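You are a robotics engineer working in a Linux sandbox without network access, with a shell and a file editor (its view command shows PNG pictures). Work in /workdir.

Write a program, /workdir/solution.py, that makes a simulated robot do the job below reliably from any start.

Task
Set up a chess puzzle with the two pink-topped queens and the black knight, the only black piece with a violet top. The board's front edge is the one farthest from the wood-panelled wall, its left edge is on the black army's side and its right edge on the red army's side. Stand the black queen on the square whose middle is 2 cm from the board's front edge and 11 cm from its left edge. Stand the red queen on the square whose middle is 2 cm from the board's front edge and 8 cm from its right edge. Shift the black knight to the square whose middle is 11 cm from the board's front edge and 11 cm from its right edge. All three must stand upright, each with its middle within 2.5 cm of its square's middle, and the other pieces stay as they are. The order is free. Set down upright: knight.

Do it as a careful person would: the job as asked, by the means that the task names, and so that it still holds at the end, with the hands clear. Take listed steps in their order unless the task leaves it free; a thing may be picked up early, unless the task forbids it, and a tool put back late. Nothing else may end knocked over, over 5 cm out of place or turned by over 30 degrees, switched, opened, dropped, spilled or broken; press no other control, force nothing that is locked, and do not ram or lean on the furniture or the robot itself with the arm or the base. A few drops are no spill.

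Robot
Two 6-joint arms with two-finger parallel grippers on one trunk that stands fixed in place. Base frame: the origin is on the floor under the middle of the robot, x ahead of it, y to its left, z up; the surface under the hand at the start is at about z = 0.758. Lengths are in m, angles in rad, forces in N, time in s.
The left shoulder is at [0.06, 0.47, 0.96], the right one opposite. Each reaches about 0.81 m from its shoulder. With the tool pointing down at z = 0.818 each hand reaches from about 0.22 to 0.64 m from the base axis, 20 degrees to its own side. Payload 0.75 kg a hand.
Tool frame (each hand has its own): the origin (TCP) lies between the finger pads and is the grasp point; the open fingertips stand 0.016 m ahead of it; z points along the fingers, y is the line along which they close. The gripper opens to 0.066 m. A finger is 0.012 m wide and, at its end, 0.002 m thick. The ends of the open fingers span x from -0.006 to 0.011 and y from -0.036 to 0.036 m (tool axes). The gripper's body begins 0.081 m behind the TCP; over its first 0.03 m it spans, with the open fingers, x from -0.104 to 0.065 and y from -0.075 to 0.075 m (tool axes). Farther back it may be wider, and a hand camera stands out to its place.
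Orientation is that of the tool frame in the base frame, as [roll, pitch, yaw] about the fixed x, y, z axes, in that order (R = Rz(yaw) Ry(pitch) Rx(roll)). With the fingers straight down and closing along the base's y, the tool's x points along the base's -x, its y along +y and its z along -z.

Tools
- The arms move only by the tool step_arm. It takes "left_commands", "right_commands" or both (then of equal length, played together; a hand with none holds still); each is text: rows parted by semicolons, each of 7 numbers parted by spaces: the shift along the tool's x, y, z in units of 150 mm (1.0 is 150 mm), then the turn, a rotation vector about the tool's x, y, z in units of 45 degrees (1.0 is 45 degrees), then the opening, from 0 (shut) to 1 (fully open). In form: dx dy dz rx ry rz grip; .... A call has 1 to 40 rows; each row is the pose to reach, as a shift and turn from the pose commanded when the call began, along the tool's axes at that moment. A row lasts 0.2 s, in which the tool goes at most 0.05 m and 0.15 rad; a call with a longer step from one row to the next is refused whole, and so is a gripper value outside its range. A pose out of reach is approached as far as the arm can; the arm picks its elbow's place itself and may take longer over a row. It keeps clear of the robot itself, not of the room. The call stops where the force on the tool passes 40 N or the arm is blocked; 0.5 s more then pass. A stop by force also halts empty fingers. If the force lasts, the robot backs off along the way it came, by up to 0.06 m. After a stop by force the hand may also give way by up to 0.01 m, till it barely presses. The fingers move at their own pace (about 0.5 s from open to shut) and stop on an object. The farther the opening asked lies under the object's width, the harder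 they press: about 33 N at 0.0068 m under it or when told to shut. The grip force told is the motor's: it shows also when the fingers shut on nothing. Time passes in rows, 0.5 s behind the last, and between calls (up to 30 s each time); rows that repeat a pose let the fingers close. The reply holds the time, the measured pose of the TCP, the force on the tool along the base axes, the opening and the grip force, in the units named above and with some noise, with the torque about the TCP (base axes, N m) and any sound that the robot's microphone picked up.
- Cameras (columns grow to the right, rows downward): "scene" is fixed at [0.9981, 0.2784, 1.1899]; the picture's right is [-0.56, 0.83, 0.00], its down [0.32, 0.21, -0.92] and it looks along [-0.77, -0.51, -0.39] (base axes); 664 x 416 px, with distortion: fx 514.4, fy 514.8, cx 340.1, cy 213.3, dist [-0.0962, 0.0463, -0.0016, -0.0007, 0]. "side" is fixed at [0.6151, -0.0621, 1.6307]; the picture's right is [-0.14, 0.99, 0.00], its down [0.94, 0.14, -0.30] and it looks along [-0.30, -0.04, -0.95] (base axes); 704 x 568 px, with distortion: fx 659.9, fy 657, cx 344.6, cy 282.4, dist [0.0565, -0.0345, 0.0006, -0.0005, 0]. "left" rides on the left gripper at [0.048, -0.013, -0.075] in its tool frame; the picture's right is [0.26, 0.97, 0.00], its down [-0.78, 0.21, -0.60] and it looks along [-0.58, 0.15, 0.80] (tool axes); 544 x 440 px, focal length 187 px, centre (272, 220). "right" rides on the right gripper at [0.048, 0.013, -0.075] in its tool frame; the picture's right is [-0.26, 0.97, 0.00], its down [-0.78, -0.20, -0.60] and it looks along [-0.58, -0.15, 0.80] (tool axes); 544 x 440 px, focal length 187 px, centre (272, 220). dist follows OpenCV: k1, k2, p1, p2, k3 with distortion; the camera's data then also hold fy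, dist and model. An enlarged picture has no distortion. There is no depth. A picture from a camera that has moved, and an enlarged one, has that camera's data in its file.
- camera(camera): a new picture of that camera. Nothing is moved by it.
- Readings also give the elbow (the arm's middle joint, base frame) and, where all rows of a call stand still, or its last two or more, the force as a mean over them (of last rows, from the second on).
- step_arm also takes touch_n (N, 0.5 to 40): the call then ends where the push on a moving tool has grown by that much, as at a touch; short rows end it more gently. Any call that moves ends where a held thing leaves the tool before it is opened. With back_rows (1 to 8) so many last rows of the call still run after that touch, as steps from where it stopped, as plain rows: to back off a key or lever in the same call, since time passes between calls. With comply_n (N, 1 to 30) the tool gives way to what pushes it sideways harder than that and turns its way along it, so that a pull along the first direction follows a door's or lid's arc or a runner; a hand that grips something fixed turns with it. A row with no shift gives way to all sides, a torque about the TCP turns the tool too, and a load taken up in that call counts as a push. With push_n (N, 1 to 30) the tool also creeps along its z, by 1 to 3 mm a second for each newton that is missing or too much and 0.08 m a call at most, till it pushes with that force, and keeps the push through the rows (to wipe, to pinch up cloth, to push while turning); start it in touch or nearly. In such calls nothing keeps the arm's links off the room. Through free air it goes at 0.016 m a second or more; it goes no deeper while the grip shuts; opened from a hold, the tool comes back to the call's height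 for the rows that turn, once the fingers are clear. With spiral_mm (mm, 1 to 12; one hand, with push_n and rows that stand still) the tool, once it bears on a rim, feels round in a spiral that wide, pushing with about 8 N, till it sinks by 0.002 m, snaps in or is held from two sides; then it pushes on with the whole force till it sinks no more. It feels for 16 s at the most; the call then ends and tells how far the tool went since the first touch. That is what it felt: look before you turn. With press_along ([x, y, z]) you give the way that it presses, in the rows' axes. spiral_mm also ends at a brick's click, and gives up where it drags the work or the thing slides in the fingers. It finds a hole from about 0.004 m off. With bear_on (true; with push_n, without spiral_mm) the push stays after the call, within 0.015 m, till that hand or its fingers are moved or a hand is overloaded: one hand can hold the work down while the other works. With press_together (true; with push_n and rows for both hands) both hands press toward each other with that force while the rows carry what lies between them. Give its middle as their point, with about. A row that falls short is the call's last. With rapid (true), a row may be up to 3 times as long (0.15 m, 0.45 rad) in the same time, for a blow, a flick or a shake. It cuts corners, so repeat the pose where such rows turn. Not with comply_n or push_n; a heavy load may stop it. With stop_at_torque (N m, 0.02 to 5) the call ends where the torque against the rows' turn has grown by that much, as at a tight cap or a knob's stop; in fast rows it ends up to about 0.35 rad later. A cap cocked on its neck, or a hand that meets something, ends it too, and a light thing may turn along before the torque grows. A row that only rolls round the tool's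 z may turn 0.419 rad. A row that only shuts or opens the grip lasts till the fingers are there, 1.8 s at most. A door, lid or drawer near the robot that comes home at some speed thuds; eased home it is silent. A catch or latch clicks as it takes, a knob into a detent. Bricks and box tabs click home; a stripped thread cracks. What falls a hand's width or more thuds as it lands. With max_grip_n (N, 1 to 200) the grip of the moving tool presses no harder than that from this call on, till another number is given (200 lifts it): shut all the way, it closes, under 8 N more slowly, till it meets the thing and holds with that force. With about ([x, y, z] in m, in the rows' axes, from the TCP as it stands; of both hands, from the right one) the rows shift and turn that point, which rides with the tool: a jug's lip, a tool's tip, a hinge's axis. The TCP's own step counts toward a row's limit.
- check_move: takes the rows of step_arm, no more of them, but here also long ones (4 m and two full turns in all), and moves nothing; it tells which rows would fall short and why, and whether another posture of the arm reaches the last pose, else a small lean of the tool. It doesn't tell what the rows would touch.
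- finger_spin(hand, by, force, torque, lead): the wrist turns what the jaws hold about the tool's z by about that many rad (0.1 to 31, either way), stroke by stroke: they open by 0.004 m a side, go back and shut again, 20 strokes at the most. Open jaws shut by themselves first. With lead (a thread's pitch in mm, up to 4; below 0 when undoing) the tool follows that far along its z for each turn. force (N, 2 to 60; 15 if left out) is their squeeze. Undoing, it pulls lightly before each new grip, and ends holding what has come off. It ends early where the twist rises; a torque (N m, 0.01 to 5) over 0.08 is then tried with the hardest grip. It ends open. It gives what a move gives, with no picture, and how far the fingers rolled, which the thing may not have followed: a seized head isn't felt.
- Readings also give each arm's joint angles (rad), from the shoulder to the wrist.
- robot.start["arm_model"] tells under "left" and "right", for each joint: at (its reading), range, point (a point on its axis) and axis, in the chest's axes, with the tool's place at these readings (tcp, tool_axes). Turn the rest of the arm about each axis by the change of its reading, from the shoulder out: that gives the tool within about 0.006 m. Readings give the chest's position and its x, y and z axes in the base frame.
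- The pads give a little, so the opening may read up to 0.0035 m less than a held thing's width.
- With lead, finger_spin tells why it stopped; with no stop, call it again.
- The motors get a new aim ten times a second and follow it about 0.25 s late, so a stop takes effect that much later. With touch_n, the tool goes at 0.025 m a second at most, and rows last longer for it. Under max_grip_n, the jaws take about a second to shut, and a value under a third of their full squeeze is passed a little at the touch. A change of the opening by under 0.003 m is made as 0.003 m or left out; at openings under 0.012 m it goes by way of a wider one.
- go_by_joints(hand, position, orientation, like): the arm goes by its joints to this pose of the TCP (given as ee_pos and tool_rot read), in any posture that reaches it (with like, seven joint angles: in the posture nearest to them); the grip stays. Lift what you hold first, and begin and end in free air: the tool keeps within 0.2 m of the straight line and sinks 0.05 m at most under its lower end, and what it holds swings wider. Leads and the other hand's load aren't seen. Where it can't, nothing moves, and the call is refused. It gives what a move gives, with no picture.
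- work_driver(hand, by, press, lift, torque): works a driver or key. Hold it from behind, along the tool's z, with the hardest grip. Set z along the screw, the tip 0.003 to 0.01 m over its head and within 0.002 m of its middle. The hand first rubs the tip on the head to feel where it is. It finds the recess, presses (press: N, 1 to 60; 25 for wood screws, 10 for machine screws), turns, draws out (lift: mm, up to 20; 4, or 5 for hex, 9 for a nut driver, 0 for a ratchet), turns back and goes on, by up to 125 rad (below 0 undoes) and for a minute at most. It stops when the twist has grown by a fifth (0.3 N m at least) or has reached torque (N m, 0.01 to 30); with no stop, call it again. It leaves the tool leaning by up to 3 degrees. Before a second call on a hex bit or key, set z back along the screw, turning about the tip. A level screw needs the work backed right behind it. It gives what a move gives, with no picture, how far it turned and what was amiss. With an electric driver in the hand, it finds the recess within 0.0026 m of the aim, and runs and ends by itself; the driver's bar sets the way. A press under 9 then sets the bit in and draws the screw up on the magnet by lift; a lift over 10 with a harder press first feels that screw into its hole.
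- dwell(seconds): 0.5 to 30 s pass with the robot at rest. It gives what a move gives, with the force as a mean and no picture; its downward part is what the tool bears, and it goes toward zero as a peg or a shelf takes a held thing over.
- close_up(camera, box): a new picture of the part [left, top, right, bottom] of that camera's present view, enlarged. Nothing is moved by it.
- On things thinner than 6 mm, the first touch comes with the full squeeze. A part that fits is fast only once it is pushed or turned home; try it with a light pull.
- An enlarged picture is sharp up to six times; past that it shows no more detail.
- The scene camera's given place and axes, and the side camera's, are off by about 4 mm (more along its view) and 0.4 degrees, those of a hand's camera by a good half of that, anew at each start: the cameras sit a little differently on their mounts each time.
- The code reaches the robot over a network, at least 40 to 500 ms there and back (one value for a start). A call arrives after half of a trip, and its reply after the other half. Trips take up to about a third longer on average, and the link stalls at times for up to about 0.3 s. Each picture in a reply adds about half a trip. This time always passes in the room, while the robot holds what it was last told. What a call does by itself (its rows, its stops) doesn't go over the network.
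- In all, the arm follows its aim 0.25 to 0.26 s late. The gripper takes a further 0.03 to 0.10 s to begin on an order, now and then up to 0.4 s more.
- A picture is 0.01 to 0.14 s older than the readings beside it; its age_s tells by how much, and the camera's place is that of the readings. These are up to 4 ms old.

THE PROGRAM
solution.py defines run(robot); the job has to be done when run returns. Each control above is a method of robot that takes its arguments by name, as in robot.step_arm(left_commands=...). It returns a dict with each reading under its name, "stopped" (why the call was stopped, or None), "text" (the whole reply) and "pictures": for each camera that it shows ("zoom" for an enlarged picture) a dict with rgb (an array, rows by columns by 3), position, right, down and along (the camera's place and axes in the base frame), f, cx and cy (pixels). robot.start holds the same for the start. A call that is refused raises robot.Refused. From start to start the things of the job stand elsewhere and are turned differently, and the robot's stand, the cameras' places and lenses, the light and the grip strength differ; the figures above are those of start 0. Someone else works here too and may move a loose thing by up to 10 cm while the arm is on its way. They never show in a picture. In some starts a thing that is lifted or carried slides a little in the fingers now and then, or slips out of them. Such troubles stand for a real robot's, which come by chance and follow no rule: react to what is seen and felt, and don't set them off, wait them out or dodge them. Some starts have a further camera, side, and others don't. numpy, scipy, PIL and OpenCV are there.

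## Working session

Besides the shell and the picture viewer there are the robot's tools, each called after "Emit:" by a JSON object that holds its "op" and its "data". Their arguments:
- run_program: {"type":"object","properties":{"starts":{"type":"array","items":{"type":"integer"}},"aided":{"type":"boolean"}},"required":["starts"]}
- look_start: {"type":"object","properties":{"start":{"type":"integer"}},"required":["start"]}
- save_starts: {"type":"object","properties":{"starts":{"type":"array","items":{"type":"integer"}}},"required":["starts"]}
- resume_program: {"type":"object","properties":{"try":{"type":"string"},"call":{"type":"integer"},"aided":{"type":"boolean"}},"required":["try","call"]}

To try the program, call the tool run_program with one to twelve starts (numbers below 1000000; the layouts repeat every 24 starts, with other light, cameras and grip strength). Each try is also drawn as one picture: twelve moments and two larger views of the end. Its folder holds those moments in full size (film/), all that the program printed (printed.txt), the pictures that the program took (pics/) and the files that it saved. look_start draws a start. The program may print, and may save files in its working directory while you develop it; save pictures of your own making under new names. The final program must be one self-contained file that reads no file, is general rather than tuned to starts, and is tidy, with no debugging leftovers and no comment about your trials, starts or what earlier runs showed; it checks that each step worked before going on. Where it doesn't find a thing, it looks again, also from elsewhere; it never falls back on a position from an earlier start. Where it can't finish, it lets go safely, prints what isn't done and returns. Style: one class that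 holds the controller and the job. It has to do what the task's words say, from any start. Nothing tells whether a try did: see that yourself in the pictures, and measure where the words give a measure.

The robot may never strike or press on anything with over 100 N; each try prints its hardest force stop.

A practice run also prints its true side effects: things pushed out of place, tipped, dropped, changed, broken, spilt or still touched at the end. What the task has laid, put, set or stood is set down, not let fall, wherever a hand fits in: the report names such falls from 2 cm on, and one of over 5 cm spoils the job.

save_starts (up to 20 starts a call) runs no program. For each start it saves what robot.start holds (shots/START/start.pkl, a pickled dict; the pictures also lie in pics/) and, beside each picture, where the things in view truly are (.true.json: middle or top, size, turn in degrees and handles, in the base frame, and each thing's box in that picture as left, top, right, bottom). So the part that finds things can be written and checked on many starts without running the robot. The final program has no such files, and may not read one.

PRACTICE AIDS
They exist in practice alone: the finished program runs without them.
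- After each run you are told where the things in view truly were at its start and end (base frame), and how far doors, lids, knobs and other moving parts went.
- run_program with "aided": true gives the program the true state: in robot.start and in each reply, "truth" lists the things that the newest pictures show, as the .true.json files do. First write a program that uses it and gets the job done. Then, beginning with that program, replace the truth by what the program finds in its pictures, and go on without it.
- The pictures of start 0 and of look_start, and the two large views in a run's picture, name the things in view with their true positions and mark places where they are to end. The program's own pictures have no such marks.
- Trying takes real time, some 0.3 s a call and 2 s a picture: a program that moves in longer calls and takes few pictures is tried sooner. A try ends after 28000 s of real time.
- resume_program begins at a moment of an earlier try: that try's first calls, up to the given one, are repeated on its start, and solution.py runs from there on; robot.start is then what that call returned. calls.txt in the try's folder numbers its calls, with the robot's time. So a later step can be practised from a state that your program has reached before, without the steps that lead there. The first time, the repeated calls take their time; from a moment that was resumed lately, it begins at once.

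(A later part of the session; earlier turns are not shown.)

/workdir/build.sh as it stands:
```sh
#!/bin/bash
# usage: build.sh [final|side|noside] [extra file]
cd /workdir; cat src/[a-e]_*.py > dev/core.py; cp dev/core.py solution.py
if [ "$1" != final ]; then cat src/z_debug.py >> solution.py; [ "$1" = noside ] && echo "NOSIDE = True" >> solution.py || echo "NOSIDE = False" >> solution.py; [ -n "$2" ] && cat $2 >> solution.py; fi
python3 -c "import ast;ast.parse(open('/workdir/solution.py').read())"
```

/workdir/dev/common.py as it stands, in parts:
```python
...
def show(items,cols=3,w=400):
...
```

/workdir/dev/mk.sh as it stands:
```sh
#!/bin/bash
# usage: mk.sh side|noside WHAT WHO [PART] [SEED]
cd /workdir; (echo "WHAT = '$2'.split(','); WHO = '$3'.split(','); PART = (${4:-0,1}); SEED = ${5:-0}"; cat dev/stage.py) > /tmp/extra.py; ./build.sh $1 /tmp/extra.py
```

Emit:
{"op": "run_program", "data": {"starts": [1,2,3,4], "aided": true}}

```text
start 1: the program ran to its end; ended at 299 s after 195 calls; force stops 0; side effects: none; picture: runs/014_start1/film.png
truly, at the start (base frame, m): chess knight middle [0.603, -0.182, 0.798], turned -123.0 degrees; chess square e5 top [0.58, -0.249, 0.778], turned -135.0 degrees; chess queen middle [0.486, 0.008, 0.763], turned -58.0 degrees; chess square h4 top [0.541, -0.165, 0.778], turned -135.0 degrees; chess queen middle [0.386, -0.068, 0.763], turned -52.0 degrees; chess square h6 top [0.501, -0.209, 0.778], turned -135.0 degrees; chess rook middle [0.461, -0.252, 0.795], turned -136.0 degrees; chess knight middle [0.48, -0.272, 0.798], turned -105.0 degrees; chess pawn middle [0.483, -0.229, 0.793], turned -143.0 degrees; chess pawn middle [0.5, -0.247, 0.793], turned 175.0 degrees; chess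 bishop middle [0.5, -0.288, 0.798], turned -49.0 degrees; chess king middle [0.519, -0.308, 0.803], turned -93.0 degrees; chess pawn middle [0.52, -0.266, 0.793], turned -80.0 degrees; chess bishop middle [0.56, -0.349, 0.798], turned -77.0 degrees; chess pawn middle [0.583, -0.288, 0.793], turned -141.0 degrees; chess board middle [0.558, -0.292, 0.769], turned -135.0 degrees
truly, at the end (base frame, m): chess knight middle [0.583, -0.248, 0.798], turned -95.0 degrees; chess square e5 top [0.58, -0.249, 0.778], turned -135.0 degrees; chess queen middle [0.543, -0.165, 0.801], turned -83.0 degrees; chess square h4 top [0.541, -0.165, 0.778], turned -135.0 degrees; chess queen middle [0.504, -0.207, 0.801], turned -65.0 degrees; chess square h6 top [0.501, -0.209, 0.778], turned -135.0 degrees; chess rook middle [0.461, -0.252, 0.795], turned -136.0 degrees; chess knight middle [0.48, -0.272, 0.798], turned -105.0 degrees; chess pawn middle [0.483, -0.229, 0.793], turned -143.0 degrees; chess bishop middle [0.5, -0.288, 0.798], turned -49.0 degrees; chess pawn middle [0.5, -0.247, 0.793], turned 175.0 degrees; chess king middle [0.519, -0.308, 0.803], turned -93.0 degrees; chess pawn middle [0.52, -0.266, 0.793], turned -80.0 degrees; chess bishop middle [0.56, -0.349, 0.798], turned -77.0 degrees; chess board middle [0.558, -0.292, 0.769], turned -135.0 degrees; chess pawn middle [0.583, -0.288, 0.793], turned -141.0 degrees
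truly, parts that move: chess board half turns from 0 (shut) to 180 (open) degrees: 0 at the start, 0 to 0 on the way, -0 at the end
STAGE moved black knight
  to [-106.  -67.    0.] from [-47. -45.  40.]
With the black knight: the piece is not where it was expected. Looking again.

start 2: the program ran to its end; ended at 297 s after 189 calls; force stops 0; side effects: none; picture: runs/014_start2/film.png
truly, at the start (base frame, m): chess knight middle [0.603, -0.182, 0.798], turned -123.0 degrees; chess square e5 top [0.58, -0.249, 0.778], turned -135.0 degrees; chess queen middle [0.476, -0.037, 0.763], turned -54.0 degrees; chess square h4 top [0.541, -0.166, 0.778], turned -135.0 degrees; chess queen middle [0.38, -0.11, 0.763], turned 141.0 degrees; chess square h6 top [0.501, -0.209, 0.778], turned -135.0 degrees; chess rook middle [0.461, -0.252, 0.795], turned -136.0 degrees; chess knight middle [0.48, -0.272, 0.798], turned -105.0 degrees; chess bishop middle [0.5, -0.288, 0.798], turned -49.0 degrees; chess pawn middle [0.483, -0.23, 0.793], turned -143.0 degrees; chess pawn middle [0.5, -0.247, 0.793], turned 175.0 degrees; chess king middle [0.519, -0.308, 0.803], turned -93.0 degrees; chess pawn middle [0.52, -0.267, 0.793], turned -80.0 degrees; chess bishop middle [0.56, -0.349, 0.798], turned -77.0 degrees; chess board middle [0.558, -0.293, 0.769], turned -135.0 degrees; chess pawn middle [0.583, -0.288, 0.793], turned -141.0 degrees
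truly, at the end (base frame, m): chess knight middle [0.583, -0.248, 0.798], turned -90.0 degrees; chess square e5 top [0.58, -0.249, 0.778], turned -135.0 degrees; chess queen middle [0.544, -0.164, 0.801], turned -90.0 degrees; chess square h4 top [0.541, -0.166, 0.778], turned -135.0 degrees; chess queen middle [0.503, -0.206, 0.801], turned 174.0 degrees; chess square h6 top [0.501, -0.209, 0.778], turned -135.0 degrees; chess rook middle [0.461, -0.252, 0.795], turned -136.0 degrees; chess knight middle [0.48, -0.272, 0.798], turned -105.0 degrees; chess pawn middle [0.483, -0.23, 0.793], turned -143.0 degrees; chess bishop middle [0.5, -0.288, 0.798], turned -49.0 degrees; chess pawn middle [0.5, -0.247, 0.793], turned 175.0 degrees; chess king middle [0.519, -0.308, 0.803], turned -93.0 degrees; chess pawn middle [0.52, -0.267, 0.793], turned -80.0 degrees; chess bishop middle [0.56, -0.349, 0.798], turned -77.0 degrees; chess board middle [0.558, -0.293, 0.769], turned -135.0 degrees; chess pawn middle [0.583, -0.288, 0.793], turned -141.0 degrees
truly, parts that move: chess board half turns from 0 (shut) to 180 (open) degrees: 0 at the start, 0 to 0 on the way, -0 at the end
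STAGE moved black knight
  to [-99. -71.   0.] from [-47. -45.  40.]
With the black knight: the piece is not where it was expected. Looking again.

start 3: the program ran to its end; ended at 293 s after 187 calls; force stops 0; side effects: none; picture: runs/014_start3/film.png
truly, at the start (base frame, m): chess knight middle [0.603, -0.182, 0.798], turned -123.0 degrees; chess square e5 top [0.58, -0.249, 0.778], turned -135.0 degrees; chess queen middle [0.45, 0.015, 0.763], turned -177.0 degrees; chess square h4 top [0.541, -0.166, 0.778], turned -135.0 degrees; chess queen middle [0.393, -0.064, 0.763], turned 151.0 degrees; chess square h6 top [0.501, -0.209, 0.778], turned -135.0 degrees; chess rook middle [0.461, -0.252, 0.795], turned -136.0 degrees; chess knight middle [0.48, -0.272, 0.798], turned -105.0 degrees; chess bishop middle [0.5, -0.288, 0.798], turned -49.0 degrees; chess pawn middle [0.483, -0.23, 0.793], turned -143.0 degrees; chess pawn middle [0.5, -0.247, 0.793], turned 175.0 degrees; chess king middle [0.519, -0.308, 0.803], turned -93.0 degrees; chess pawn middle [0.52, -0.267, 0.793], turned -80.0 degrees; chess bishop middle [0.56, -0.349, 0.798], turned -77.0 degrees; chess board middle [0.558, -0.293, 0.769], turned -135.0 degrees; chess pawn middle [0.583, -0.288, 0.793], turned -141.0 degrees
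truly, at the end (base frame, m): chess knight middle [0.583, -0.248, 0.798], turned -102.0 degrees; chess square e5 top [0.58, -0.249, 0.778], turned -135.0 degrees; chess queen middle [0.542, -0.164, 0.801], turned 156.0 degrees; chess square h4 top [0.541, -0.166, 0.778], turned -135.0 degrees; chess queen middle [0.504, -0.206, 0.801], turned 174.0 degrees; chess square h6 top [0.501, -0.209, 0.778], turned -135.0 degrees; chess rook middle [0.461, -0.252, 0.795], turned -136.0 degrees; chess knight middle [0.48, -0.272, 0.798], turned -105.0 degrees; chess pawn middle [0.483, -0.23, 0.793], turned -143.0 degrees; chess bishop middle [0.5, -0.288, 0.798], turned -49.0 degrees; chess pawn middle [0.5, -0.247, 0.793], turned 175.0 degrees; chess king middle [0.519, -0.308, 0.803], turned -93.0 degrees; chess pawn middle [0.52, -0.267, 0.793], turned -80.0 degrees; chess bishop middle [0.56, -0.349, 0.798], turned -77.0 degrees; chess board middle [0.558, -0.293, 0.769], turned -135.0 degrees; chess pawn middle [0.583, -0.288, 0.793], turned -141.0 degrees
truly, parts that move: chess board half turns from 0 (shut) to 180 (open) degrees: 0 at the start, 0 to 0 on the way, -0 at the end
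STAGE moved black knight
  to [-25. -19.   0.] from [-47. -45.  40.]
With the black knight: the piece is not where it was expected. Looking again.

start 4: the program ran to its end; ended at 290 s after 191 calls; force stops 0; side effects: none; picture: runs/014_start4/film.png
truly, at the start (base frame, m): chess knight middle [0.639, -0.147, 0.798], turned -123.0 degrees; chess square e5 top [0.615, -0.213, 0.778], turned -135.0 degrees; chess queen middle [0.488, 0.042, 0.763], turned -160.0 degrees; chess square h4 top [0.577, -0.13, 0.778], turned -135.0 degrees; chess queen middle [0.365, -0.057, 0.763], turned -174.0 degrees; chess square h6 top [0.536, -0.174, 0.778], turned -135.0 degrees; chess rook middle [0.497, -0.217, 0.795], turned -136.0 degrees; chess knight middle [0.516, -0.237, 0.798], turned -105.0 degrees; chess bishop middle [0.535, -0.253, 0.798], turned -49.0 degrees; chess pawn middle [0.519, -0.194, 0.793], turned -143.0 degrees; chess king middle [0.554, -0.273, 0.803], turned -93.0 degrees; chess pawn middle [0.535, -0.212, 0.793], turned 175.0 degrees; chess pawn middle [0.556, -0.231, 0.793], turned -80.0 degrees; chess bishop middle [0.595, -0.314, 0.798], turned -77.0 degrees; chess pawn middle [0.616, -0.291, 0.793], turned -65.0 degrees; chess pawn middle [0.618, -0.253, 0.793], turned -141.0 degrees
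truly, at the end (base frame, m): chess knight middle [0.618, -0.214, 0.798], turned -90.0 degrees; chess square e5 top [0.615, -0.213, 0.778], turned -135.0 degrees; chess queen middle [0.574, -0.13, 0.801], turned 156.0 degrees; chess square h4 top [0.577, -0.13, 0.778], turned -135.0 degrees; chess queen middle [0.54, -0.171, 0.801], turned 175.0 degrees; chess square h6 top [0.536, -0.174, 0.778], turned -135.0 degrees; chess rook middle [0.497, -0.217, 0.795], turned -136.0 degrees; chess knight middle [0.516, -0.237, 0.798], turned -105.0 degrees; chess bishop middle [0.535, -0.253, 0.798], turned -49.0 degrees; chess pawn middle [0.519, -0.194, 0.793], turned -143.0 degrees; chess pawn middle [0.535, -0.212, 0.793], turned 175.0 degrees; chess king middle [0.554, -0.273, 0.803], turned -93.0 degrees; chess pawn middle [0.556, -0.231, 0.793], turned -80.0 degrees; chess bishop middle [0.595, -0.314, 0.798], turned -77.0 degrees
truly, parts that move: chess board half turns from 0 (shut) to 180 (open) degrees: 0 at the start, 0 to 0 on the way, -0 at the end
STAGE moved black queen
  to [  10. -273.  -38.] from [ -75. -284.    8.]
With the black queen: the piece is not where it was expected. Looking again.
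```

```bash
cd /workdir && dev/mk.sh noside tip,tip,slip "black queen,red queen,black knight" 0,1 1
```

```text
(no output)
```

Emit:
{"op": "run_program", "data": {"starts": [6,7,8,9], "aided": true}}

```text
start 6: the program ran to its end; ended at 269 s after 173 calls; force stops 0; side effects: none; picture: runs/015_start6/film.png
truly, at the start (base frame, m): chess knight middle [0.595, -0.199, 0.798], turned 106.0 degrees; chess square e5 top [0.58, -0.249, 0.778], turned -135.0 degrees; chess queen middle [0.452, 0.004, 0.763], turned -38.0 degrees; chess square h4 top [0.541, -0.165, 0.778], turned -135.0 degrees; chess queen middle [0.386, -0.062, 0.763], turned -120.0 degrees; chess square h6 top [0.501, -0.209, 0.778], turned -135.0 degrees; chess rook middle [0.461, -0.252, 0.795], turned -136.0 degrees; chess knight middle [0.48, -0.272, 0.798], turned -105.0 degrees; chess pawn middle [0.483, -0.229, 0.793], turned -143.0 degrees; chess pawn middle [0.5, -0.247, 0.793], turned 175.0 degrees; chess bishop middle [0.5, -0.288, 0.798], turned -49.0 degrees; chess king middle [0.519, -0.308, 0.803], turned -93.0 degrees; chess pawn middle [0.52, -0.266, 0.793], turned -80.0 degrees; chess pawn middle [0.58, -0.128, 0.793], turned -97.0 degrees; chess rook middle [0.597, -0.104, 0.795], turned -135.0 degrees; chess pawn middle [0.599, -0.146, 0.793], turned 15.0 degrees
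truly, at the end (base frame, m): chess knight middle [0.579, -0.249, 0.798], turned 149.0 degrees; chess square e5 top [0.58, -0.249, 0.778], turned -135.0 degrees; chess queen middle [0.541, -0.165, 0.801], turned -24.0 degrees; chess square h4 top [0.541, -0.165, 0.778], turned -135.0 degrees; chess queen middle [0.504, -0.205, 0.801], turned -126.0 degrees; chess square h6 top [0.501, -0.209, 0.778], turned -135.0 degrees; chess rook middle [0.461, -0.252, 0.795], turned -136.0 degrees; chess knight middle [0.48, -0.272, 0.798], turned -105.0 degrees; chess pawn middle [0.483, -0.229, 0.793], turned -143.0 degrees; chess bishop middle [0.5, -0.288, 0.798], turned -49.0 degrees; chess pawn middle [0.5, -0.247, 0.793], turned 175.0 degrees; chess king middle [0.519, -0.308, 0.803], turned -93.0 degrees; chess pawn middle [0.52, -0.266, 0.793], turned -80.0 degrees; chess bishop middle [0.56, -0.349, 0.798], turned -77.0 degrees; chess board middle [0.558, -0.292, 0.769], turned -135.0 degrees; chess pawn middle [0.583, -0.288, 0.793], turned -141.0 degrees
truly, parts that move: chess board half turns from 0 (shut) to 180 (open) degrees: 0 at the start, 0 to 0 on the way, -0 at the end
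STAGE slip black queen
  at [ -34. -158.   30.] 23 33
With the black queen: the piece slipped out of the fingers. Looking again.

start 7: the program ran to its end; ended at 281 s after 175 calls; force stops 0; side effects: none; picture: runs/015_start7/film.png
truly, at the start (base frame, m): chess knight middle [0.639, -0.147, 0.798], turned -123.0 degrees; chess square e5 top [0.615, -0.213, 0.778], turned -135.0 degrees; chess queen middle [0.483, 0.028, 0.763], turned -178.0 degrees; chess square h4 top [0.577, -0.13, 0.778], turned -135.0 degrees; chess queen middle [0.424, -0.03, 0.763], turned -42.0 degrees; chess square h6 top [0.536, -0.174, 0.778], turned -135.0 degrees; chess king middle [0.554, -0.273, 0.803], turned -93.0 degrees; chess bishop middle [0.535, -0.253, 0.798], turned -49.0 degrees; chess bishop middle [0.595, -0.314, 0.798], turned -77.0 degrees; chess knight middle [0.516, -0.237, 0.798], turned -105.0 degrees; chess knight middle [0.618, -0.334, 0.798], turned -77.0 degrees; chess rook middle [0.497, -0.217, 0.795], turned -136.0 degrees; chess pawn middle [0.556, -0.231, 0.793], turned -80.0 degrees; chess rook middle [0.635, -0.352, 0.795], turned -49.0 degrees; chess pawn middle [0.616, -0.291, 0.793], turned -65.0 degrees; chess pawn middle [0.535, -0.212, 0.793], turned 175.0 degrees
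truly, at the end (base frame, m): chess knight middle [0.618, -0.212, 0.798], turned -91.0 degrees; chess square e5 top [0.615, -0.213, 0.778], turned -135.0 degrees; chess queen middle [0.577, -0.129, 0.801], turned 157.0 degrees; chess square h4 top [0.577, -0.13, 0.778], turned -135.0 degrees; chess queen middle [0.539, -0.172, 0.801], turned -66.0 degrees; chess square h6 top [0.536, -0.174, 0.778], turned -135.0 degrees; chess rook middle [0.497, -0.217, 0.795], turned -136.0 degrees; chess knight middle [0.516, -0.237, 0.798], turned -105.0 degrees; chess bishop middle [0.535, -0.253, 0.798], turned -49.0 degrees; chess pawn middle [0.519, -0.194, 0.793], turned -143.0 degrees; chess pawn middle [0.535, -0.212, 0.793], turned 175.0 degrees; chess king middle [0.554, -0.273, 0.803], turned -93.0 degrees; chess pawn middle [0.556, -0.231, 0.793], turned -80.0 degrees; chess bishop middle [0.595, -0.314, 0.798], turned -77.0 degrees
truly, parts that move: chess board half turns from 0 (shut) to 180 (open) degrees: 0 at the start, 0 to 0 on the way, -0 at the end
STAGE slip red queen
  at [  34. -163.   30.] 21 32
With the red queen: the piece slipped out of the fingers. Looking again.

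start 8: the program ran to its end; ended at 873 s after 426 calls; force stops 0; side effects: black knight g tipped; chess knight was let fall 2 cm into its place; picture: runs/015_start8/film.png
truly, at the start (base frame, m): chess knight middle [0.603, -0.182, 0.798], turned -123.0 degrees; chess square e5 top [0.58, -0.249, 0.778], turned -135.0 degrees; chess queen middle [0.458, -0.013, 0.763], turned 45.0 degrees; chess square h4 top [0.541, -0.166, 0.778], turned -135.0 degrees; chess queen middle [0.373, -0.079, 0.763], turned 38.0 degrees; chess square h6 top [0.501, -0.209, 0.778], turned -135.0 degrees; chess knight middle [0.48, -0.272, 0.798], turned -105.0 degrees; chess king middle [0.519, -0.308, 0.803], turned -93.0 degrees; chess bishop middle [0.5, -0.288, 0.798], turned -49.0 degrees; chess rook middle [0.461, -0.252, 0.795], turned -136.0 degrees; chess pawn middle [0.5, -0.247, 0.793], turned 175.0 degrees; chess pawn middle [0.483, -0.23, 0.793], turned -143.0 degrees; chess pawn middle [0.52, -0.267, 0.793], turned -80.0 degrees; chess bishop middle [0.56, -0.349, 0.798], turned -77.0 degrees; chess knight middle [0.582, -0.369, 0.798], turned -77.0 degrees; chess pawn middle [0.58, -0.327, 0.793], turned -65.0 degrees
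truly, at the end (base frame, m): chess knight middle [0.612, -0.178, 0.787], turned -172.0 degrees; chess square e5 top [0.58, -0.249, 0.778], turned -135.0 degrees; chess queen middle [0.539, -0.166, 0.801], turned 30.0 degrees; chess square h4 top [0.541, -0.166, 0.778], turned -135.0 degrees; chess queen middle [0.503, -0.206, 0.801], turned 54.0 degrees; chess square h6 top [0.501, -0.209, 0.778], turned -135.0 degrees; chess rook middle [0.461, -0.252, 0.795], turned -136.0 degrees; chess knight middle [0.48, -0.272, 0.798], turned -105.0 degrees; chess pawn middle [0.483, -0.23, 0.793], turned -143.0 degrees; chess bishop middle [0.5, -0.288, 0.798], turned -49.0 degrees; chess pawn middle [0.5, -0.247, 0.793], turned 175.0 degrees; chess king middle [0.519, -0.308, 0.803], turned -93.0 degrees; chess pawn middle [0.52, -0.267, 0.793], turned -80.0 degrees; chess bishop middle [0.56, -0.349, 0.798], turned -77.0 degrees; chess board middle [0.558, -0.293, 0.769], turned -135.0 degrees
truly, parts that move: chess board half turns from 0 (shut) to 180 (open) degrees: 0 at the start, 0 to 0 on the way, 0 at the end
STAGE tip black knight
  at [-18. -31.  46.] 6 13
With the black knight: the piece slipped out of the fingers. Looking again.
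With the black knight: the fingers did not close on the piece. Looking again.
With the black knight: the black knight was not found. Looking again.
With the black knight: the black knight was not found. Looking again.
With the black knight: the black knight was not found. Looking again.
With the black knight: the black knight was not found. Looking again.
With the black knight: the black knight was not found. Looking again.
With the black knight: the black knight was not found. Looking again.
With the black knight: the black knight was not found. Looking again.
With the black knight: the black knight was not found. Looking again.
Not done: the black knight is not seen standing on its square.

start 9: the program ran to its end; ended at 959 s after 510 calls; force stops 0; side effects: black knight g tipped; picture: runs/015_start9/film.png
truly, at the start (base frame, m): chess knight middle [0.639, -0.147, 0.798], turned -123.0 degrees; chess square e5 top [0.615, -0.213, 0.778], turned -135.0 degrees; chess queen middle [0.534, 0.021, 0.763], turned 172.0 degrees; chess square h4 top [0.577, -0.13, 0.778], turned -135.0 degrees; chess queen middle [0.395, -0.09, 0.763], turned 87.0 degrees; chess square h6 top [0.536, -0.174, 0.778], turned -135.0 degrees; chess king middle [0.554, -0.273, 0.803], turned -93.0 degrees; chess bishop middle [0.535, -0.253, 0.798], turned -49.0 degrees; chess bishop middle [0.595, -0.314, 0.798], turned -77.0 degrees; chess knight middle [0.516, -0.237, 0.798], turned -105.0 degrees; chess knight middle [0.618, -0.334, 0.798], turned -77.0 degrees; chess rook middle [0.497, -0.217, 0.795], turned -136.0 degrees; chess rook middle [0.635, -0.352, 0.795], turned -49.0 degrees; chess pawn middle [0.556, -0.231, 0.793], turned -80.0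 degrees; chess pawn middle [0.616, -0.291, 0.793], turned -65.0 degrees; chess pawn middle [0.535, -0.212, 0.793], turned 175.0 degrees
truly, at the end (base frame, m): chess knight middle [0.46, -0.036, 0.75], turned -102.0 degrees; chess square e5 top [0.615, -0.213, 0.778], turned -135.0 degrees; chess queen middle [0.575, -0.13, 0.801], turned 156.0 degrees; chess square h4 top [0.577, -0.13, 0.778], turned -135.0 degrees; chess queen middle [0.54, -0.171, 0.801], turned 114.0 degrees; chess square h6 top [0.536, -0.174, 0.778], turned -135.0 degrees; chess rook middle [0.497, -0.217, 0.795], turned -136.0 degrees; chess knight middle [0.516, -0.237, 0.798], turned -105.0 degrees; chess pawn middle [0.519, -0.194, 0.793], turned -143.0 degrees; chess bishop middle [0.535, -0.253, 0.798], turned -49.0 degrees; chess pawn middle [0.535, -0.212, 0.793], turned 175.0 degrees; chess king middle [0.554, -0.273, 0.803], turned -93.0 degrees; chess pawn middle [0.556, -0.231, 0.793], turned -80.0 degrees; chess bishop middle [0.595, -0.314, 0.798], turned -77.0 degrees
truly, parts that move: chess board half turns from 0 (shut) to 180 (open) degrees: 0 at the start, 0 to 0 on the way, 0 at the end
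STAGE tip black knight
  at [ -1. -20.  47.] 9 13
With the black knight: the piece slipped out of the fingers. Looking again.
With the black knight: no grip fits the black knight. Looking again.
With the black knight: no grip fits the black knight. Looking again.
With the black knight: no grip fits the black knight. Looking again.
With the black knight: no grip fits the black knight. Looking again.
Not done: the black knight is not seen standing on its square.
```

```bash
cd /workdir && for r in 015_start8 015_start9; do echo == $r; sed -n '/STAGED/,$p' runs/$r/log.txt | grep -vE " register | watch " | awk '/ move /{m=$0;next}{print}' | grep -vE "fit_top|measure_held|set_down" | cut -c1-200 | head -48; done
```

```text
== 015_start8
STAGED
49 set_opening RAISED the piece slipped out of the fingers
49 advance RAISED the piece slipped out of the fingers
52 let_go   
71 map_pieces  n 30 k:0.57/5 k:0.57/5 q:0.07/6 q:0.46/4 
79 map_pieces  n 30 k:0.56/7 k:0.57/6 q:0.07/9 q:0.45/6 
79 find_fallen  mid [ 602.1 -201.4  786.5] tilt 90.0 | err [ 9.1 -2.4 -0.5] true tilt 90 axis [ 48.9 -87.2   0. ] 
79 plan  take [ 602.3 -201.2  797.4] hd 29 lean 12 str 555 put [ 353.2 -152.5  760.4] hd -102 lean 12 str 457 cost 3.9 gap 54 
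81 plan  take [ 602.3 -201.2  797.4] hd 29 lean 12 str 555 put [ 353.2 -152.5  760.4] hd -102 lean 12 str 457 cost 3.9 gap 54 
90 set_opening  gap 0.0 
90 advance RAISED the fingers did not close on the piece
93 let_go   
112 map_pieces  n 30 k:0.57/5 k:0.56/5 q:0.07/6 q:0.46/4 
120 map_pieces  n 30 k:0.57/7 k:0.57/6 q:0.08/9 q:0.45/6 
120 find_fallen  None 
120 advance RAISED the black knight was not found
123 let_go   
142 map_pieces  n 30 k:0.57/5 k:0.57/4 q:0.07/6 q:0.45/4 
150 map_pieces  n 30 k:0.57/6 k:0.56/6 q:0.07/9 q:0.45/6 
150 find_fallen  None 
150 plan  take [471.3  -8.9 777.4] hd 46 lean 12 str 568 put [ 554.9 -160.3  815.4] hd 30 lean 12 str 535 cost 0.1 gap 36 (2.0s)
153 plan  take [472.1  -8.6 776.6] hd 46 lean 12 str 569 put [ 554.9 -160.3  815.4] hd 30 lean 12 str 535 cost 0.1 gap 36 (1.9s)
163 set_opening  gap 17.2 
166 route  n 30 z [790.3 790.3 808.4 808.4 808.4 808.4 828.4 828.4] 
180 set_opening  gap 34.2 
183 advance  black queen (5.5s)
183 plan  take [389.1 -74.  777. ] hd 38 lean -0 str 507 put [ 518.5 -200.1  815. ] hd 54 lean -0 str 526 cost 0.2 gap 36 (2.8s)
186 plan  take [389.1 -73.8 777. ] hd 38 lean -0 str 507 put [ 518.5 -200.1  815. ] hd 54 lean -0 str 526 cost 0.2 gap 36 (2.7s)
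195 set_opening  gap 17.2 
198 route  n 32 z [792.9 792.9 792.9 810.9 810.9 810.9 830.9 830.9] 
212 set_opening  gap 34.2 
215 advance  red queen (7.1s)
215 advance RAISED the black knight was not found
218 let_go   
237 map_pieces  n 30 k:0.57/6 k:0.56/5 q:-0.00/8 q:0.49/7 
245 map_pieces  n 30 k:0.57/7 k:0.57/7 q:-0.00/11 q:0.54/9 
245 find_fallen  None 
245 advance RAISED the black knight was not found
248 let_go   
267 map_pieces  n 30 k:0.57/5 k:0.57/5 q:-0.00/8 q:0.48/7 
275 map_pieces  n 30 k:0.56/7 k:0.57/6 q:-0.00/11 q:0.54/9 
275 find_fallen  None 
275 advance RAISED the black knight was not found
278 let_go   
297 map_pieces  n 30 k:0.57/6 k:0.57/5 q:-0.01/8 q:0.51/7 
305 map_pieces  n 30 k:0.57/7 k:0.57/7 q:-0.00/11 q:0.55/9 
305 find_fallen  None 
305 advance RAISED the black knight was not found
== 015_start9
STAGED
47 set_opening RAISED the piece slipped out of the fingers
47 advance RAISED the piece slipped out of the fingers
50 let_go   
69 map_pieces  n 30 k:0.58/7 k:0.59/5 q:0.10/8 q:0.48/3 
77 map_pieces  n 30 k:0.58/8 k:0.57/7 q:0.11/11 q:0.43/5 
77 find_fallen  mid [ 612.7 -217.2  799.1] tilt 90.0 | err [-0.3 -5.2 11.1] true tilt 90 axis [-15.8 -98.7   0. ] 
77 plan  take [ 612.5 -218.2  809.9] hd 81 lean 18 str 579 put [479.5 -19.5 772.9] hd 12 lean 18 str 570 cost 4.0 gap 36 
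80 plan  None 
80 advance RAISED no grip fits the black knight
83 let_go   
102 map_pieces  n 30 k:0.55/7 k:0.58/4 q:0.10/8 q:0.48/3 
110 map_pieces  n 30 k:0.56/8 k:0.58/6 q:0.11/11 q:0.43/5 
110 find_fallen  mid [ 612.7 -217.2  799.1] tilt 90.0 | err [-0.3 -5.2 11.1] true tilt 90 axis [-15.8 -98.7   0. ] 
110 plan  take [ 612.5 -218.2  809.9] hd 81 lean 18 str 580 put [479.5 -19.5 772.9] hd 12 lean 18 str 570 cost 4.0 gap 36 
113 plan  None 
113 advance RAISED no grip fits the black knight
116 let_go   
135 map_pieces  n 30 k:0.59/7 k:0.58/5 q:0.11/8 q:0.48/3 
143 map_pieces  n 30 k:0.59/8 k:0.57/7 q:0.10/10 q:0.42/5 
143 find_fallen  mid [ 612.7 -217.2  799.1] tilt 90.0 | err [-0.3 -5.2 11.1] true tilt 90 axis [-15.8 -98.7   0. ] 
143 plan  take [531.1  11.7 789.2] hd 54 lean 33 str 570 put [ 572.1 -137.5  827.2] hd 36 lean 33 str 506 cost 0.7 gap 36 
146 plan  take [531.   12.2 789.4] hd 51 lean 33 str 570 put [ 572.1 -137.5  827.2] hd 36 lean 33 str 506 cost 0.7 gap 36 
155 set_opening  gap 17.5 
158 route  n 27 z [803.2 821.2 821.2 821.2 821.2 841.2 841.2] 
167 set_opening  gap 34.2 
170 advance  black queen (3.1s)
170 plan  take [397.7 -93.5 789.6] hd 23 lean -0 str 510 put [ 539.1 -174.3  827.6] hd 54 lean -0 str 570 cost 0.2 gap 36 (2.8s)
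173 plan  take [397.3 -92.5 790.6] hd 26 lean -0 str 511 put [ 539.1 -174.3  827.6] hd 54 lean -0 str 570 cost 0.2 gap 36 (2.8s)
182 set_opening  gap 17.5 
185 route  n 29 z [802.5 802.5 820.5 820.5 820.5 840.5 840.5 840.5] 
199 set_opening  gap 34.2 
202 advance  red queen (7.1s)
202 plan  take [ 612.5 -218.2  809.9] hd 81 lean 18 str 579 put [479.5 -19.5 772.9] hd 12 lean 18 str 570 cost 3.1 gap 36 (1.4s)
205 plan  None 
205 advance RAISED no grip fits the black knight
208 let_go   
227 map_pieces  n 30 k:0.58/7 k:0.58/5 q:0.58/8 q:-0.01/8 
235 map_pieces  n 30 k:0.58/8 k:0.57/7 q:0.00/11 q:0.58/10 
235 find_fallen  mid [ 612.7 -217.2  799.1] tilt 90.0 | err [-0.3 -5.2 11.1] true tilt 90 axis [-15.8 -98.7   0. ] 
235 plan  take [ 612.5 -218.2  809.9] hd 81 lean 18 str 580 put [479.5 -19.5 772.9] hd 12 lean 18 str 570 cost 3.1 gap 36 (1.5s)
238 plan  None 
238 advance RAISED no grip fits the black knight
241 let_go   
260 map_pieces  n 30 k:0.56/7 k:0.59/5 q:0.58/8 q:-0.01/8 
268 map_pieces  n 30 k:0.56/8 k:0.57/7 q:0.00/11 q:0.58/10 
268 find_fallen  mid [ 612.7 -217.2  799.1] tilt 90.0 | err [-0.3 -5.2 11.1] true tilt 90 axis [-15.8 -98.7   0. ] 
268 plan  take [ 612.5 -218.2  809.9] hd 81 lean 18 str 579 put [479.5 -19.5 772.9] hd 12 lean 18 str 570 cost 3.1 gap 36 (1.6s)
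```

```bash
cd /workdir && grep -A3 " survey " runs/015_start[89]/log.txt | cut -c1-150; awk '$1>=79 && $1<=93' runs/015_start8/log.txt | cut -c1-170; echo; awk '($1>=77 && $1<=81)' runs/015_start9/log.txt | cut -c1-170;  awk '($1>=270)' runs/015_start9/log.txt | grep -E "plan|find_f|advance|set_op" | cut -c1-170; cd dev; python3 -c "
from common import *
show([('015_start8',[57,65,81,86,89,98]),('015_start9',[56,79,80])],cols=3,w=520)"
```

```text
runs/015_start8/log.txt:26 survey  board [ 615.  -242.3  777.5] yaw -134.7 mat -200 n 31 off [ 29.6  -1.6  -1.7 -76.9 -33.3  13.1   0.5   0.3   0.9   
runs/015_start8/log.txt-     black knight mid [ 616.  -176.8  797.7] tilt 0.0 | err [13.   5.2 -0.3] true tilt 0
runs/015_start8/log.txt-     black queen mid [471.2  -9.3 762.5] tilt 0.0 | err [13.2  3.7 -0.5] true tilt 0
runs/015_start8/log.txt-     red queen mid [386.9 -75.7 762.5] tilt 0.0 | err [13.9  3.3 -0.5] true tilt 0 (3.6s)
--
runs/015_start9/log.txt:26 survey  board [ 635.3 -217.3  790.1] yaw -135.1 mat -200 n 31 off [ -0.8  -3.6   0.9  -5.4  -0.3 -32.1   0.5   0.2  -0.   -
runs/015_start9/log.txt-     black knight mid [ 636.7 -152.   810.3] tilt 0.0 | err [-2.3 -5.  12.3] true tilt 0
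runs/015_start9/log.txt-     black queen mid [533.6  15.  775.1] tilt 0.0 | err [-0.4 -6.  12.1] true tilt 0
runs/015_start9/log.txt-     red queen mid [395.  -94.7 775.1] tilt 0.0 | err [-0.  -4.7 12.1] true tilt 0 (3.6s)
79 register  right [-0.1  0.2  0.3] [ 0. -0.  0.] 
79 map_pieces  n 30 k:0.56/7 k:0.57/6 q:0.07/9 q:0.45/6 
79 find_fallen  mid [ 602.1 -201.4  786.5] tilt 90.0 | err [ 9.1 -2.4 -0.5] true tilt 90 axis [ 48.9 -87.2   0. ] 
79 plan  take [ 602.3 -201.2  797.4] hd 29 lean 12 str 555 put [ 353.2 -152.5  760.4] hd -102 lean 12 str 457 cost 3.9 gap 54 
80 move  [ 602.3 -201.2  842.4] hd 29 lean 12 str 559 err [ 1.   0.3 -0.9] gap 66.0 
81 register  right [-0.2  0.4 -0.5] [-0.1 -0.1  0. ] 
81 watch  31 
81 plan  take [ 602.3 -201.2  797.4] hd 29 lean 12 str 555 put [ 353.2 -152.5  760.4] hd -102 lean 12 str 457 cost 3.9 gap 54 
82 move  [ 602.3 -201.2  831.4] hd 29 lean 12 str 558 err [ 0.3  0.8 -1.7] gap 54.4 
83 register  right [-0.2  0.1 -0.1] [-0. -0.  0.] 
83 watch  31 
84 move fine [ 602.3 -201.2  826.4] hd 29 lean 12 str 558 err [-0.5  0.6  0.5] gap 54.4 
85 move  [ 602.3 -201.2  805.4] hd 29 lean 12 str 556 err [ 0.4 -0.9 -0.1] gap 54.4 
86 register  right [0.2 0.4 0.2] [ 0.1 -0.  -0.1] 
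86 watch  31 
87 move  [ 602.3 -201.2  797.4] hd 29 lean 12 str 555 err [-0.8  0.7 -0.7] gap 54.4 
88 move fine [ 602.3 -201.2  797.4] hd 29 lean 12 str 555 err [0.8 0.  2.4] gap 54.4 
89 move fine [ 602.3 -201.2  797.4] hd 29 lean 12 str 555 err [-0.3 -0.3 -0.8] gap 54.4 
90 set_opening  gap 0.0 
90 advance RAISED the fingers did not close on the piece
91 move  [ 602. -201.  837.] hd 29 lean 12 str 558 err [0.2 0.5 1.7] gap 0.0 
92 move  [ 602.2 -200.5  878.9] hd 29 lean 12 str 566 err [-1.1  0.2  1.3] gap 0.0 
93 let_go   

77 register  right [0.  0.1 0.2] [ 0. -0.  0.] 
77 map_pieces  n 30 k:0.58/8 k:0.57/7 q:0.11/11 q:0.43/5 
77 find_fallen  mid [ 612.7 -217.2  799.1] tilt 90.0 | err [-0.3 -5.2 11.1] true tilt 90 axis [-15.8 -98.7   0. ] 
77 plan  take [ 612.5 -218.2  809.9] hd 81 lean 18 str 579 put [479.5 -19.5 772.9] hd 12 lean 18 str 570 cost 4.0 gap 36 
78 move  [ 612.5 -218.2  854.9] hd 81 lean 18 str 583 err [-0.8 -1.8 -1.2] gap 65.7 
79 register  right [-0.4 -0.4  0.2] [-0.2  0.1 -0. ] 
79 watch  31 
80 fit_top  True mid [ 611.8 -216.1  796.8] tilt 90.3 | err [-1.2 -4.1  8.8] true tilt 90 
80 plan  None 
80 advance RAISED no grip fits the black knight
81 move  [ 611.3 -220.4  893.9] hd 81 lean 18 str 589 err [-0.4 -0.8  0.3] gap 65.7 
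271 plan  take [ 611.6 -216.   808.6] hd 81 lean 12 str 589 put [459.6 -40.5 773. ] hd -6 lean 12 str 567 cost 3.9 gap 36 
282 set_opening  gap 19.4 
301 set_opening  gap 36.5 
302 advance  black knight (4.2s)
329 find_fallen  mid [458.9 -40.1 761.1] tilt 90.0 | err [-1.1 -4.1 11.1] true tilt 90 axis [-99.2  12.4   0. ] 
329 plan  take [451.9 -39.3 770.8] hd -7 lean 47 str 520 put [449.5 -36.1 779.4] hd -204 lean -43 str 562 cost 1.3 gap 36 
332 plan  take [460.4 -40.2 770.6] hd 84 lean 12 str 559 put [459.3 -40.2 773. ] hd 78 lean 12 str 556 cost 1.0 gap 54 (2.4s)
341 set_opening  gap 39.5 
347 set_opening  gap 56.6 
348 advance  black knight (3.6s)
375 find_fallen  mid [460.3 -38.7 761.1] tilt 90.0 | err [-0.7 -3.7 11.1] true tilt 90 axis [-98.1  19.3   0. ] 
375 plan  take [453.4 -37.4 770.8] hd -11 lean 47 str 532 put [449.5 -36.1 779.4] hd -204 lean -43 str 561 cost 1.3 gap 36 
378 plan  take [462.  -38.9 770.7] hd 79 lean 12 str 558 put [459.3 -40.2 773. ] hd 78 lean 12 str 555 cost 0.9 gap 54 (2.4s)
385 set_opening  gap 39.5 
391 set_opening  gap 56.6 
392 advance  black knight (3.7s)
419 find_fallen  mid [457.5 -38.7 761.1] tilt 90.0 | err [-1.5 -3.7 11.1] true tilt 90 axis [-98.1  19.3   0. ] 
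419 plan  take [450.5 -37.3 770.8] hd -11 lean 47 str 530 put [449.5 -36.1 779.4] hd -204 lean -43 str 561 cost 1.3 gap 36 
422 plan  take [459.6 -39.8 770.5] hd 79 lean 12 str 556 put [459.3 -40.2 773. ] hd 78 lean 12 str 555 cost 0.9 gap 54 (2.4s)
429 set_opening  gap 39.5 
435 set_opening  gap 56.6 
436 advance  black knight (3.9s)
463 find_fallen  mid [458.9 -40.1 761.1] tilt 90.0 | err [-1.1 -4.1 11.1] true tilt 90 axis [-97.4  22.7   0. ] 
463 plan  take [452.  -38.5 770.8] hd -13 lean 47 str 535 put [449.5 -36.1 779.4] hd -204 lean -43 str 561 cost 1.3 gap 36 
466 plan  take [460.9 -39.1 770.1] hd 78 lean 6 str 575 put [459.6 -38.8 772.9] hd 78 lean 6 str 574 cost 1.0 gap 54 (2.1s)
475 set_opening  gap 39.5 
481 set_opening  gap 56.6 
482 advance  black knight (3.9s)
509 find_fallen  mid [458.9 -40.1 761.1] tilt 90.0 | err [-1.1 -4.1 11.1] true tilt 90 axis [-98.1  19.3   0. ] 
```

View /workdir/view/s.png

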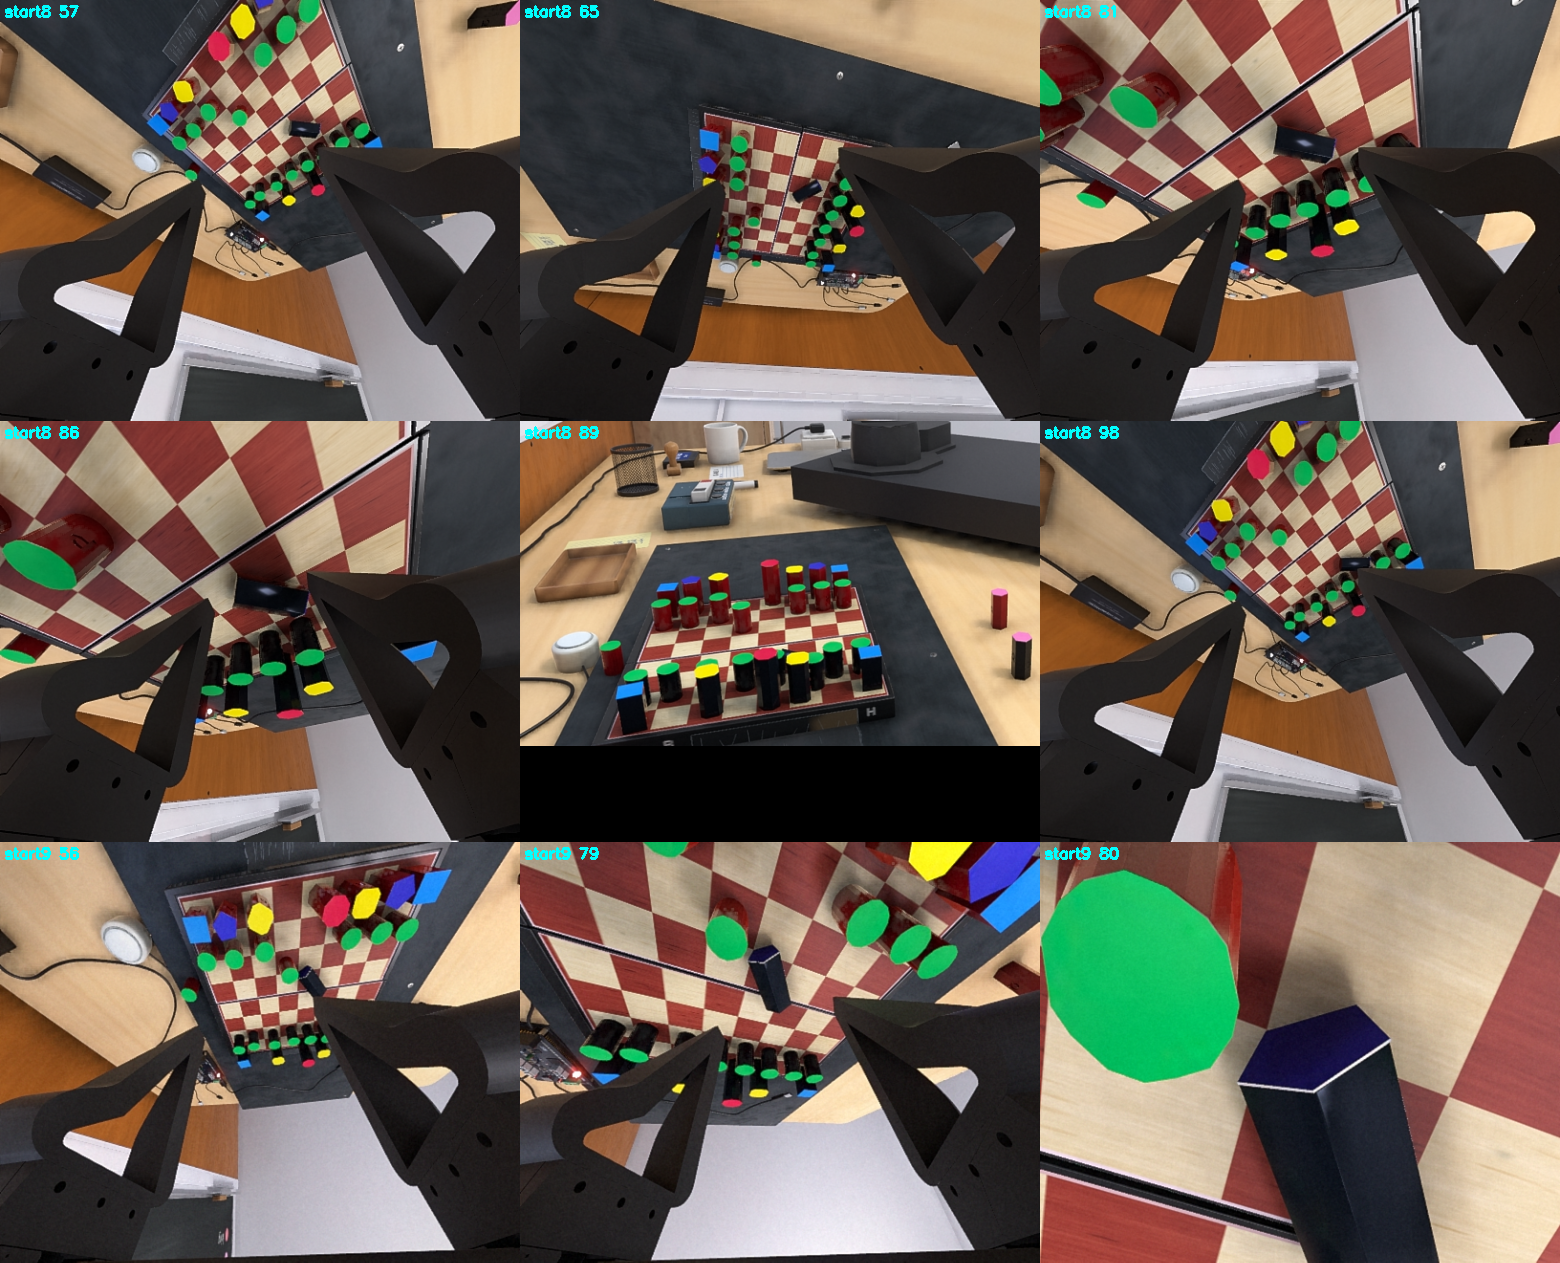

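```bash
cd /workdir && cat dev/replay.py dev/smoke.py dev/ed.py; cat dev/lint.py | head -30
```

```text
import sys, types; sys.path.insert(0,'/workdir/dev')
from common import *
class End(Exception): pass
class Fake:
    class Refused(Exception): pass
    def __init__(s,run,upto=None):
        s.start,s.C=calls(run); s.n=0; s.upto=upto or len(s.C); s.truth=s.start.get('truth',[])
    def __getattr__(s,name):
        def call(**k):
            if s.n>=s.upto or s.C[s.n][0]!=name: raise End((s.n,name))
            r=s.C[s.n][2]; s.n+=1; s.truth=r.get('truth',[]); s.last=r
            return dict(r,pictures={n:dict(p,rgb=cv2.imdecode(p['rgb'],1)) for n,p in r['pictures'].items()})
        return call
def module(run=None):
    src=open(f'/workdir/runs/{run}/solution.py' if run else '/workdir/dev/core.py').read().split('# ---- development wrapper')[0]
    m=types.ModuleType('m'); exec(compile(src,'core' if run else '/workdir/dev/core.py','exec'),m.__dict__); return m
def play(m,run,upto=None,cls=None):
    j=(cls or m.ChessPuzzle)(Fake(run,upto))
    try: j.run()
    except End as e: j.ended=e.args[0]
    return j
from replay import *
os.makedirs('/tmp/smoke',exist_ok=True); os.chdir('/tmp/smoke')
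m=types.ModuleType('m'); exec(compile(open('/workdir/solution.py').read(),'/workdir/solution.py','exec'),m.__dict__)
m.NOSIDE=False
f=Fake(sys.argv[1],int(sys.argv[2]) if len(sys.argv)>2 else None)
try: m.run(f)
except End as e: pass
print('reached',f.n,'of',len(f.C)); os.system('grep LOGFAIL log.txt | head -3; tail -4 log.txt | cut -c1-160')
import re
def sub(path, old, new):
    path='/workdir/src/'+path; s=open(path).read(); assert s.count(old)==1,(path,old,s.count(old)); open(path,'w').write(s.replace(old,new))
def method(path,name,new):
    path='/workdir/src/'+path; s=open(path).read()
    m=re.search(r'(    @staticmethod\n)?    def %s\(.*?(?=\n    (def |@|# ---)|\n\ndef |\Z)'%name,s,re.S); assert m,name
    tail=s[m.end():]
    if not new.strip(): open(path,'w').write(s[:m.start()]+tail.lstrip('\n')); return
    open(path,'w').write(s[:m.start()]+new.strip('\n')+'\n'+tail)
import ast,sys,builtins,re
src=open('/workdir/dev/core.py').read(); T=ast.parse(src)
stored={n.id for n in ast.walk(T) if isinstance(n,ast.Name) and isinstance(n.ctx,ast.Store)}|{a.arg for a in ast.walk(T) if isinstance(a,ast.arg)}|{n.name for n in ast.walk(T) if isinstance(n,(ast.FunctionDef,ast.ClassDef))}|{(a.asname or a.name) for a in ast.walk(T) if isinstance(a,ast.alias)}|{h.name for h in ast.walk(T) if isinstance(h,ast.ExceptHandler)}
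loaded={n.id for n in ast.walk(T) if isinstance(n,ast.Name) and isinstance(n.ctx,ast.Load)}; attrs={n.attr for n in ast.walk(T) if isinstance(n,ast.Attribute)}
selfl={n.attr for n in ast.walk(T) if isinstance(n,ast.Attribute) and isinstance(n.value,ast.Name) and n.value.id=='self'}
selfs={n.attr for n in ast.walk(T) if isinstance(n,ast.Attribute) and isinstance(n.ctx,ast.Store)}|{n.name for n in ast.walk(T) if isinstance(n,ast.FunctionDef)}
print('undefined',loaded-stored-set(dir(builtins)),selfl-selfs,'unused',stored-loaded-attrs-{'_',None,'__init__'},'long',[i+1 for i,l in enumerate(src.split('\n')) if len(l)>120],'lines',src.count('\n'))
```

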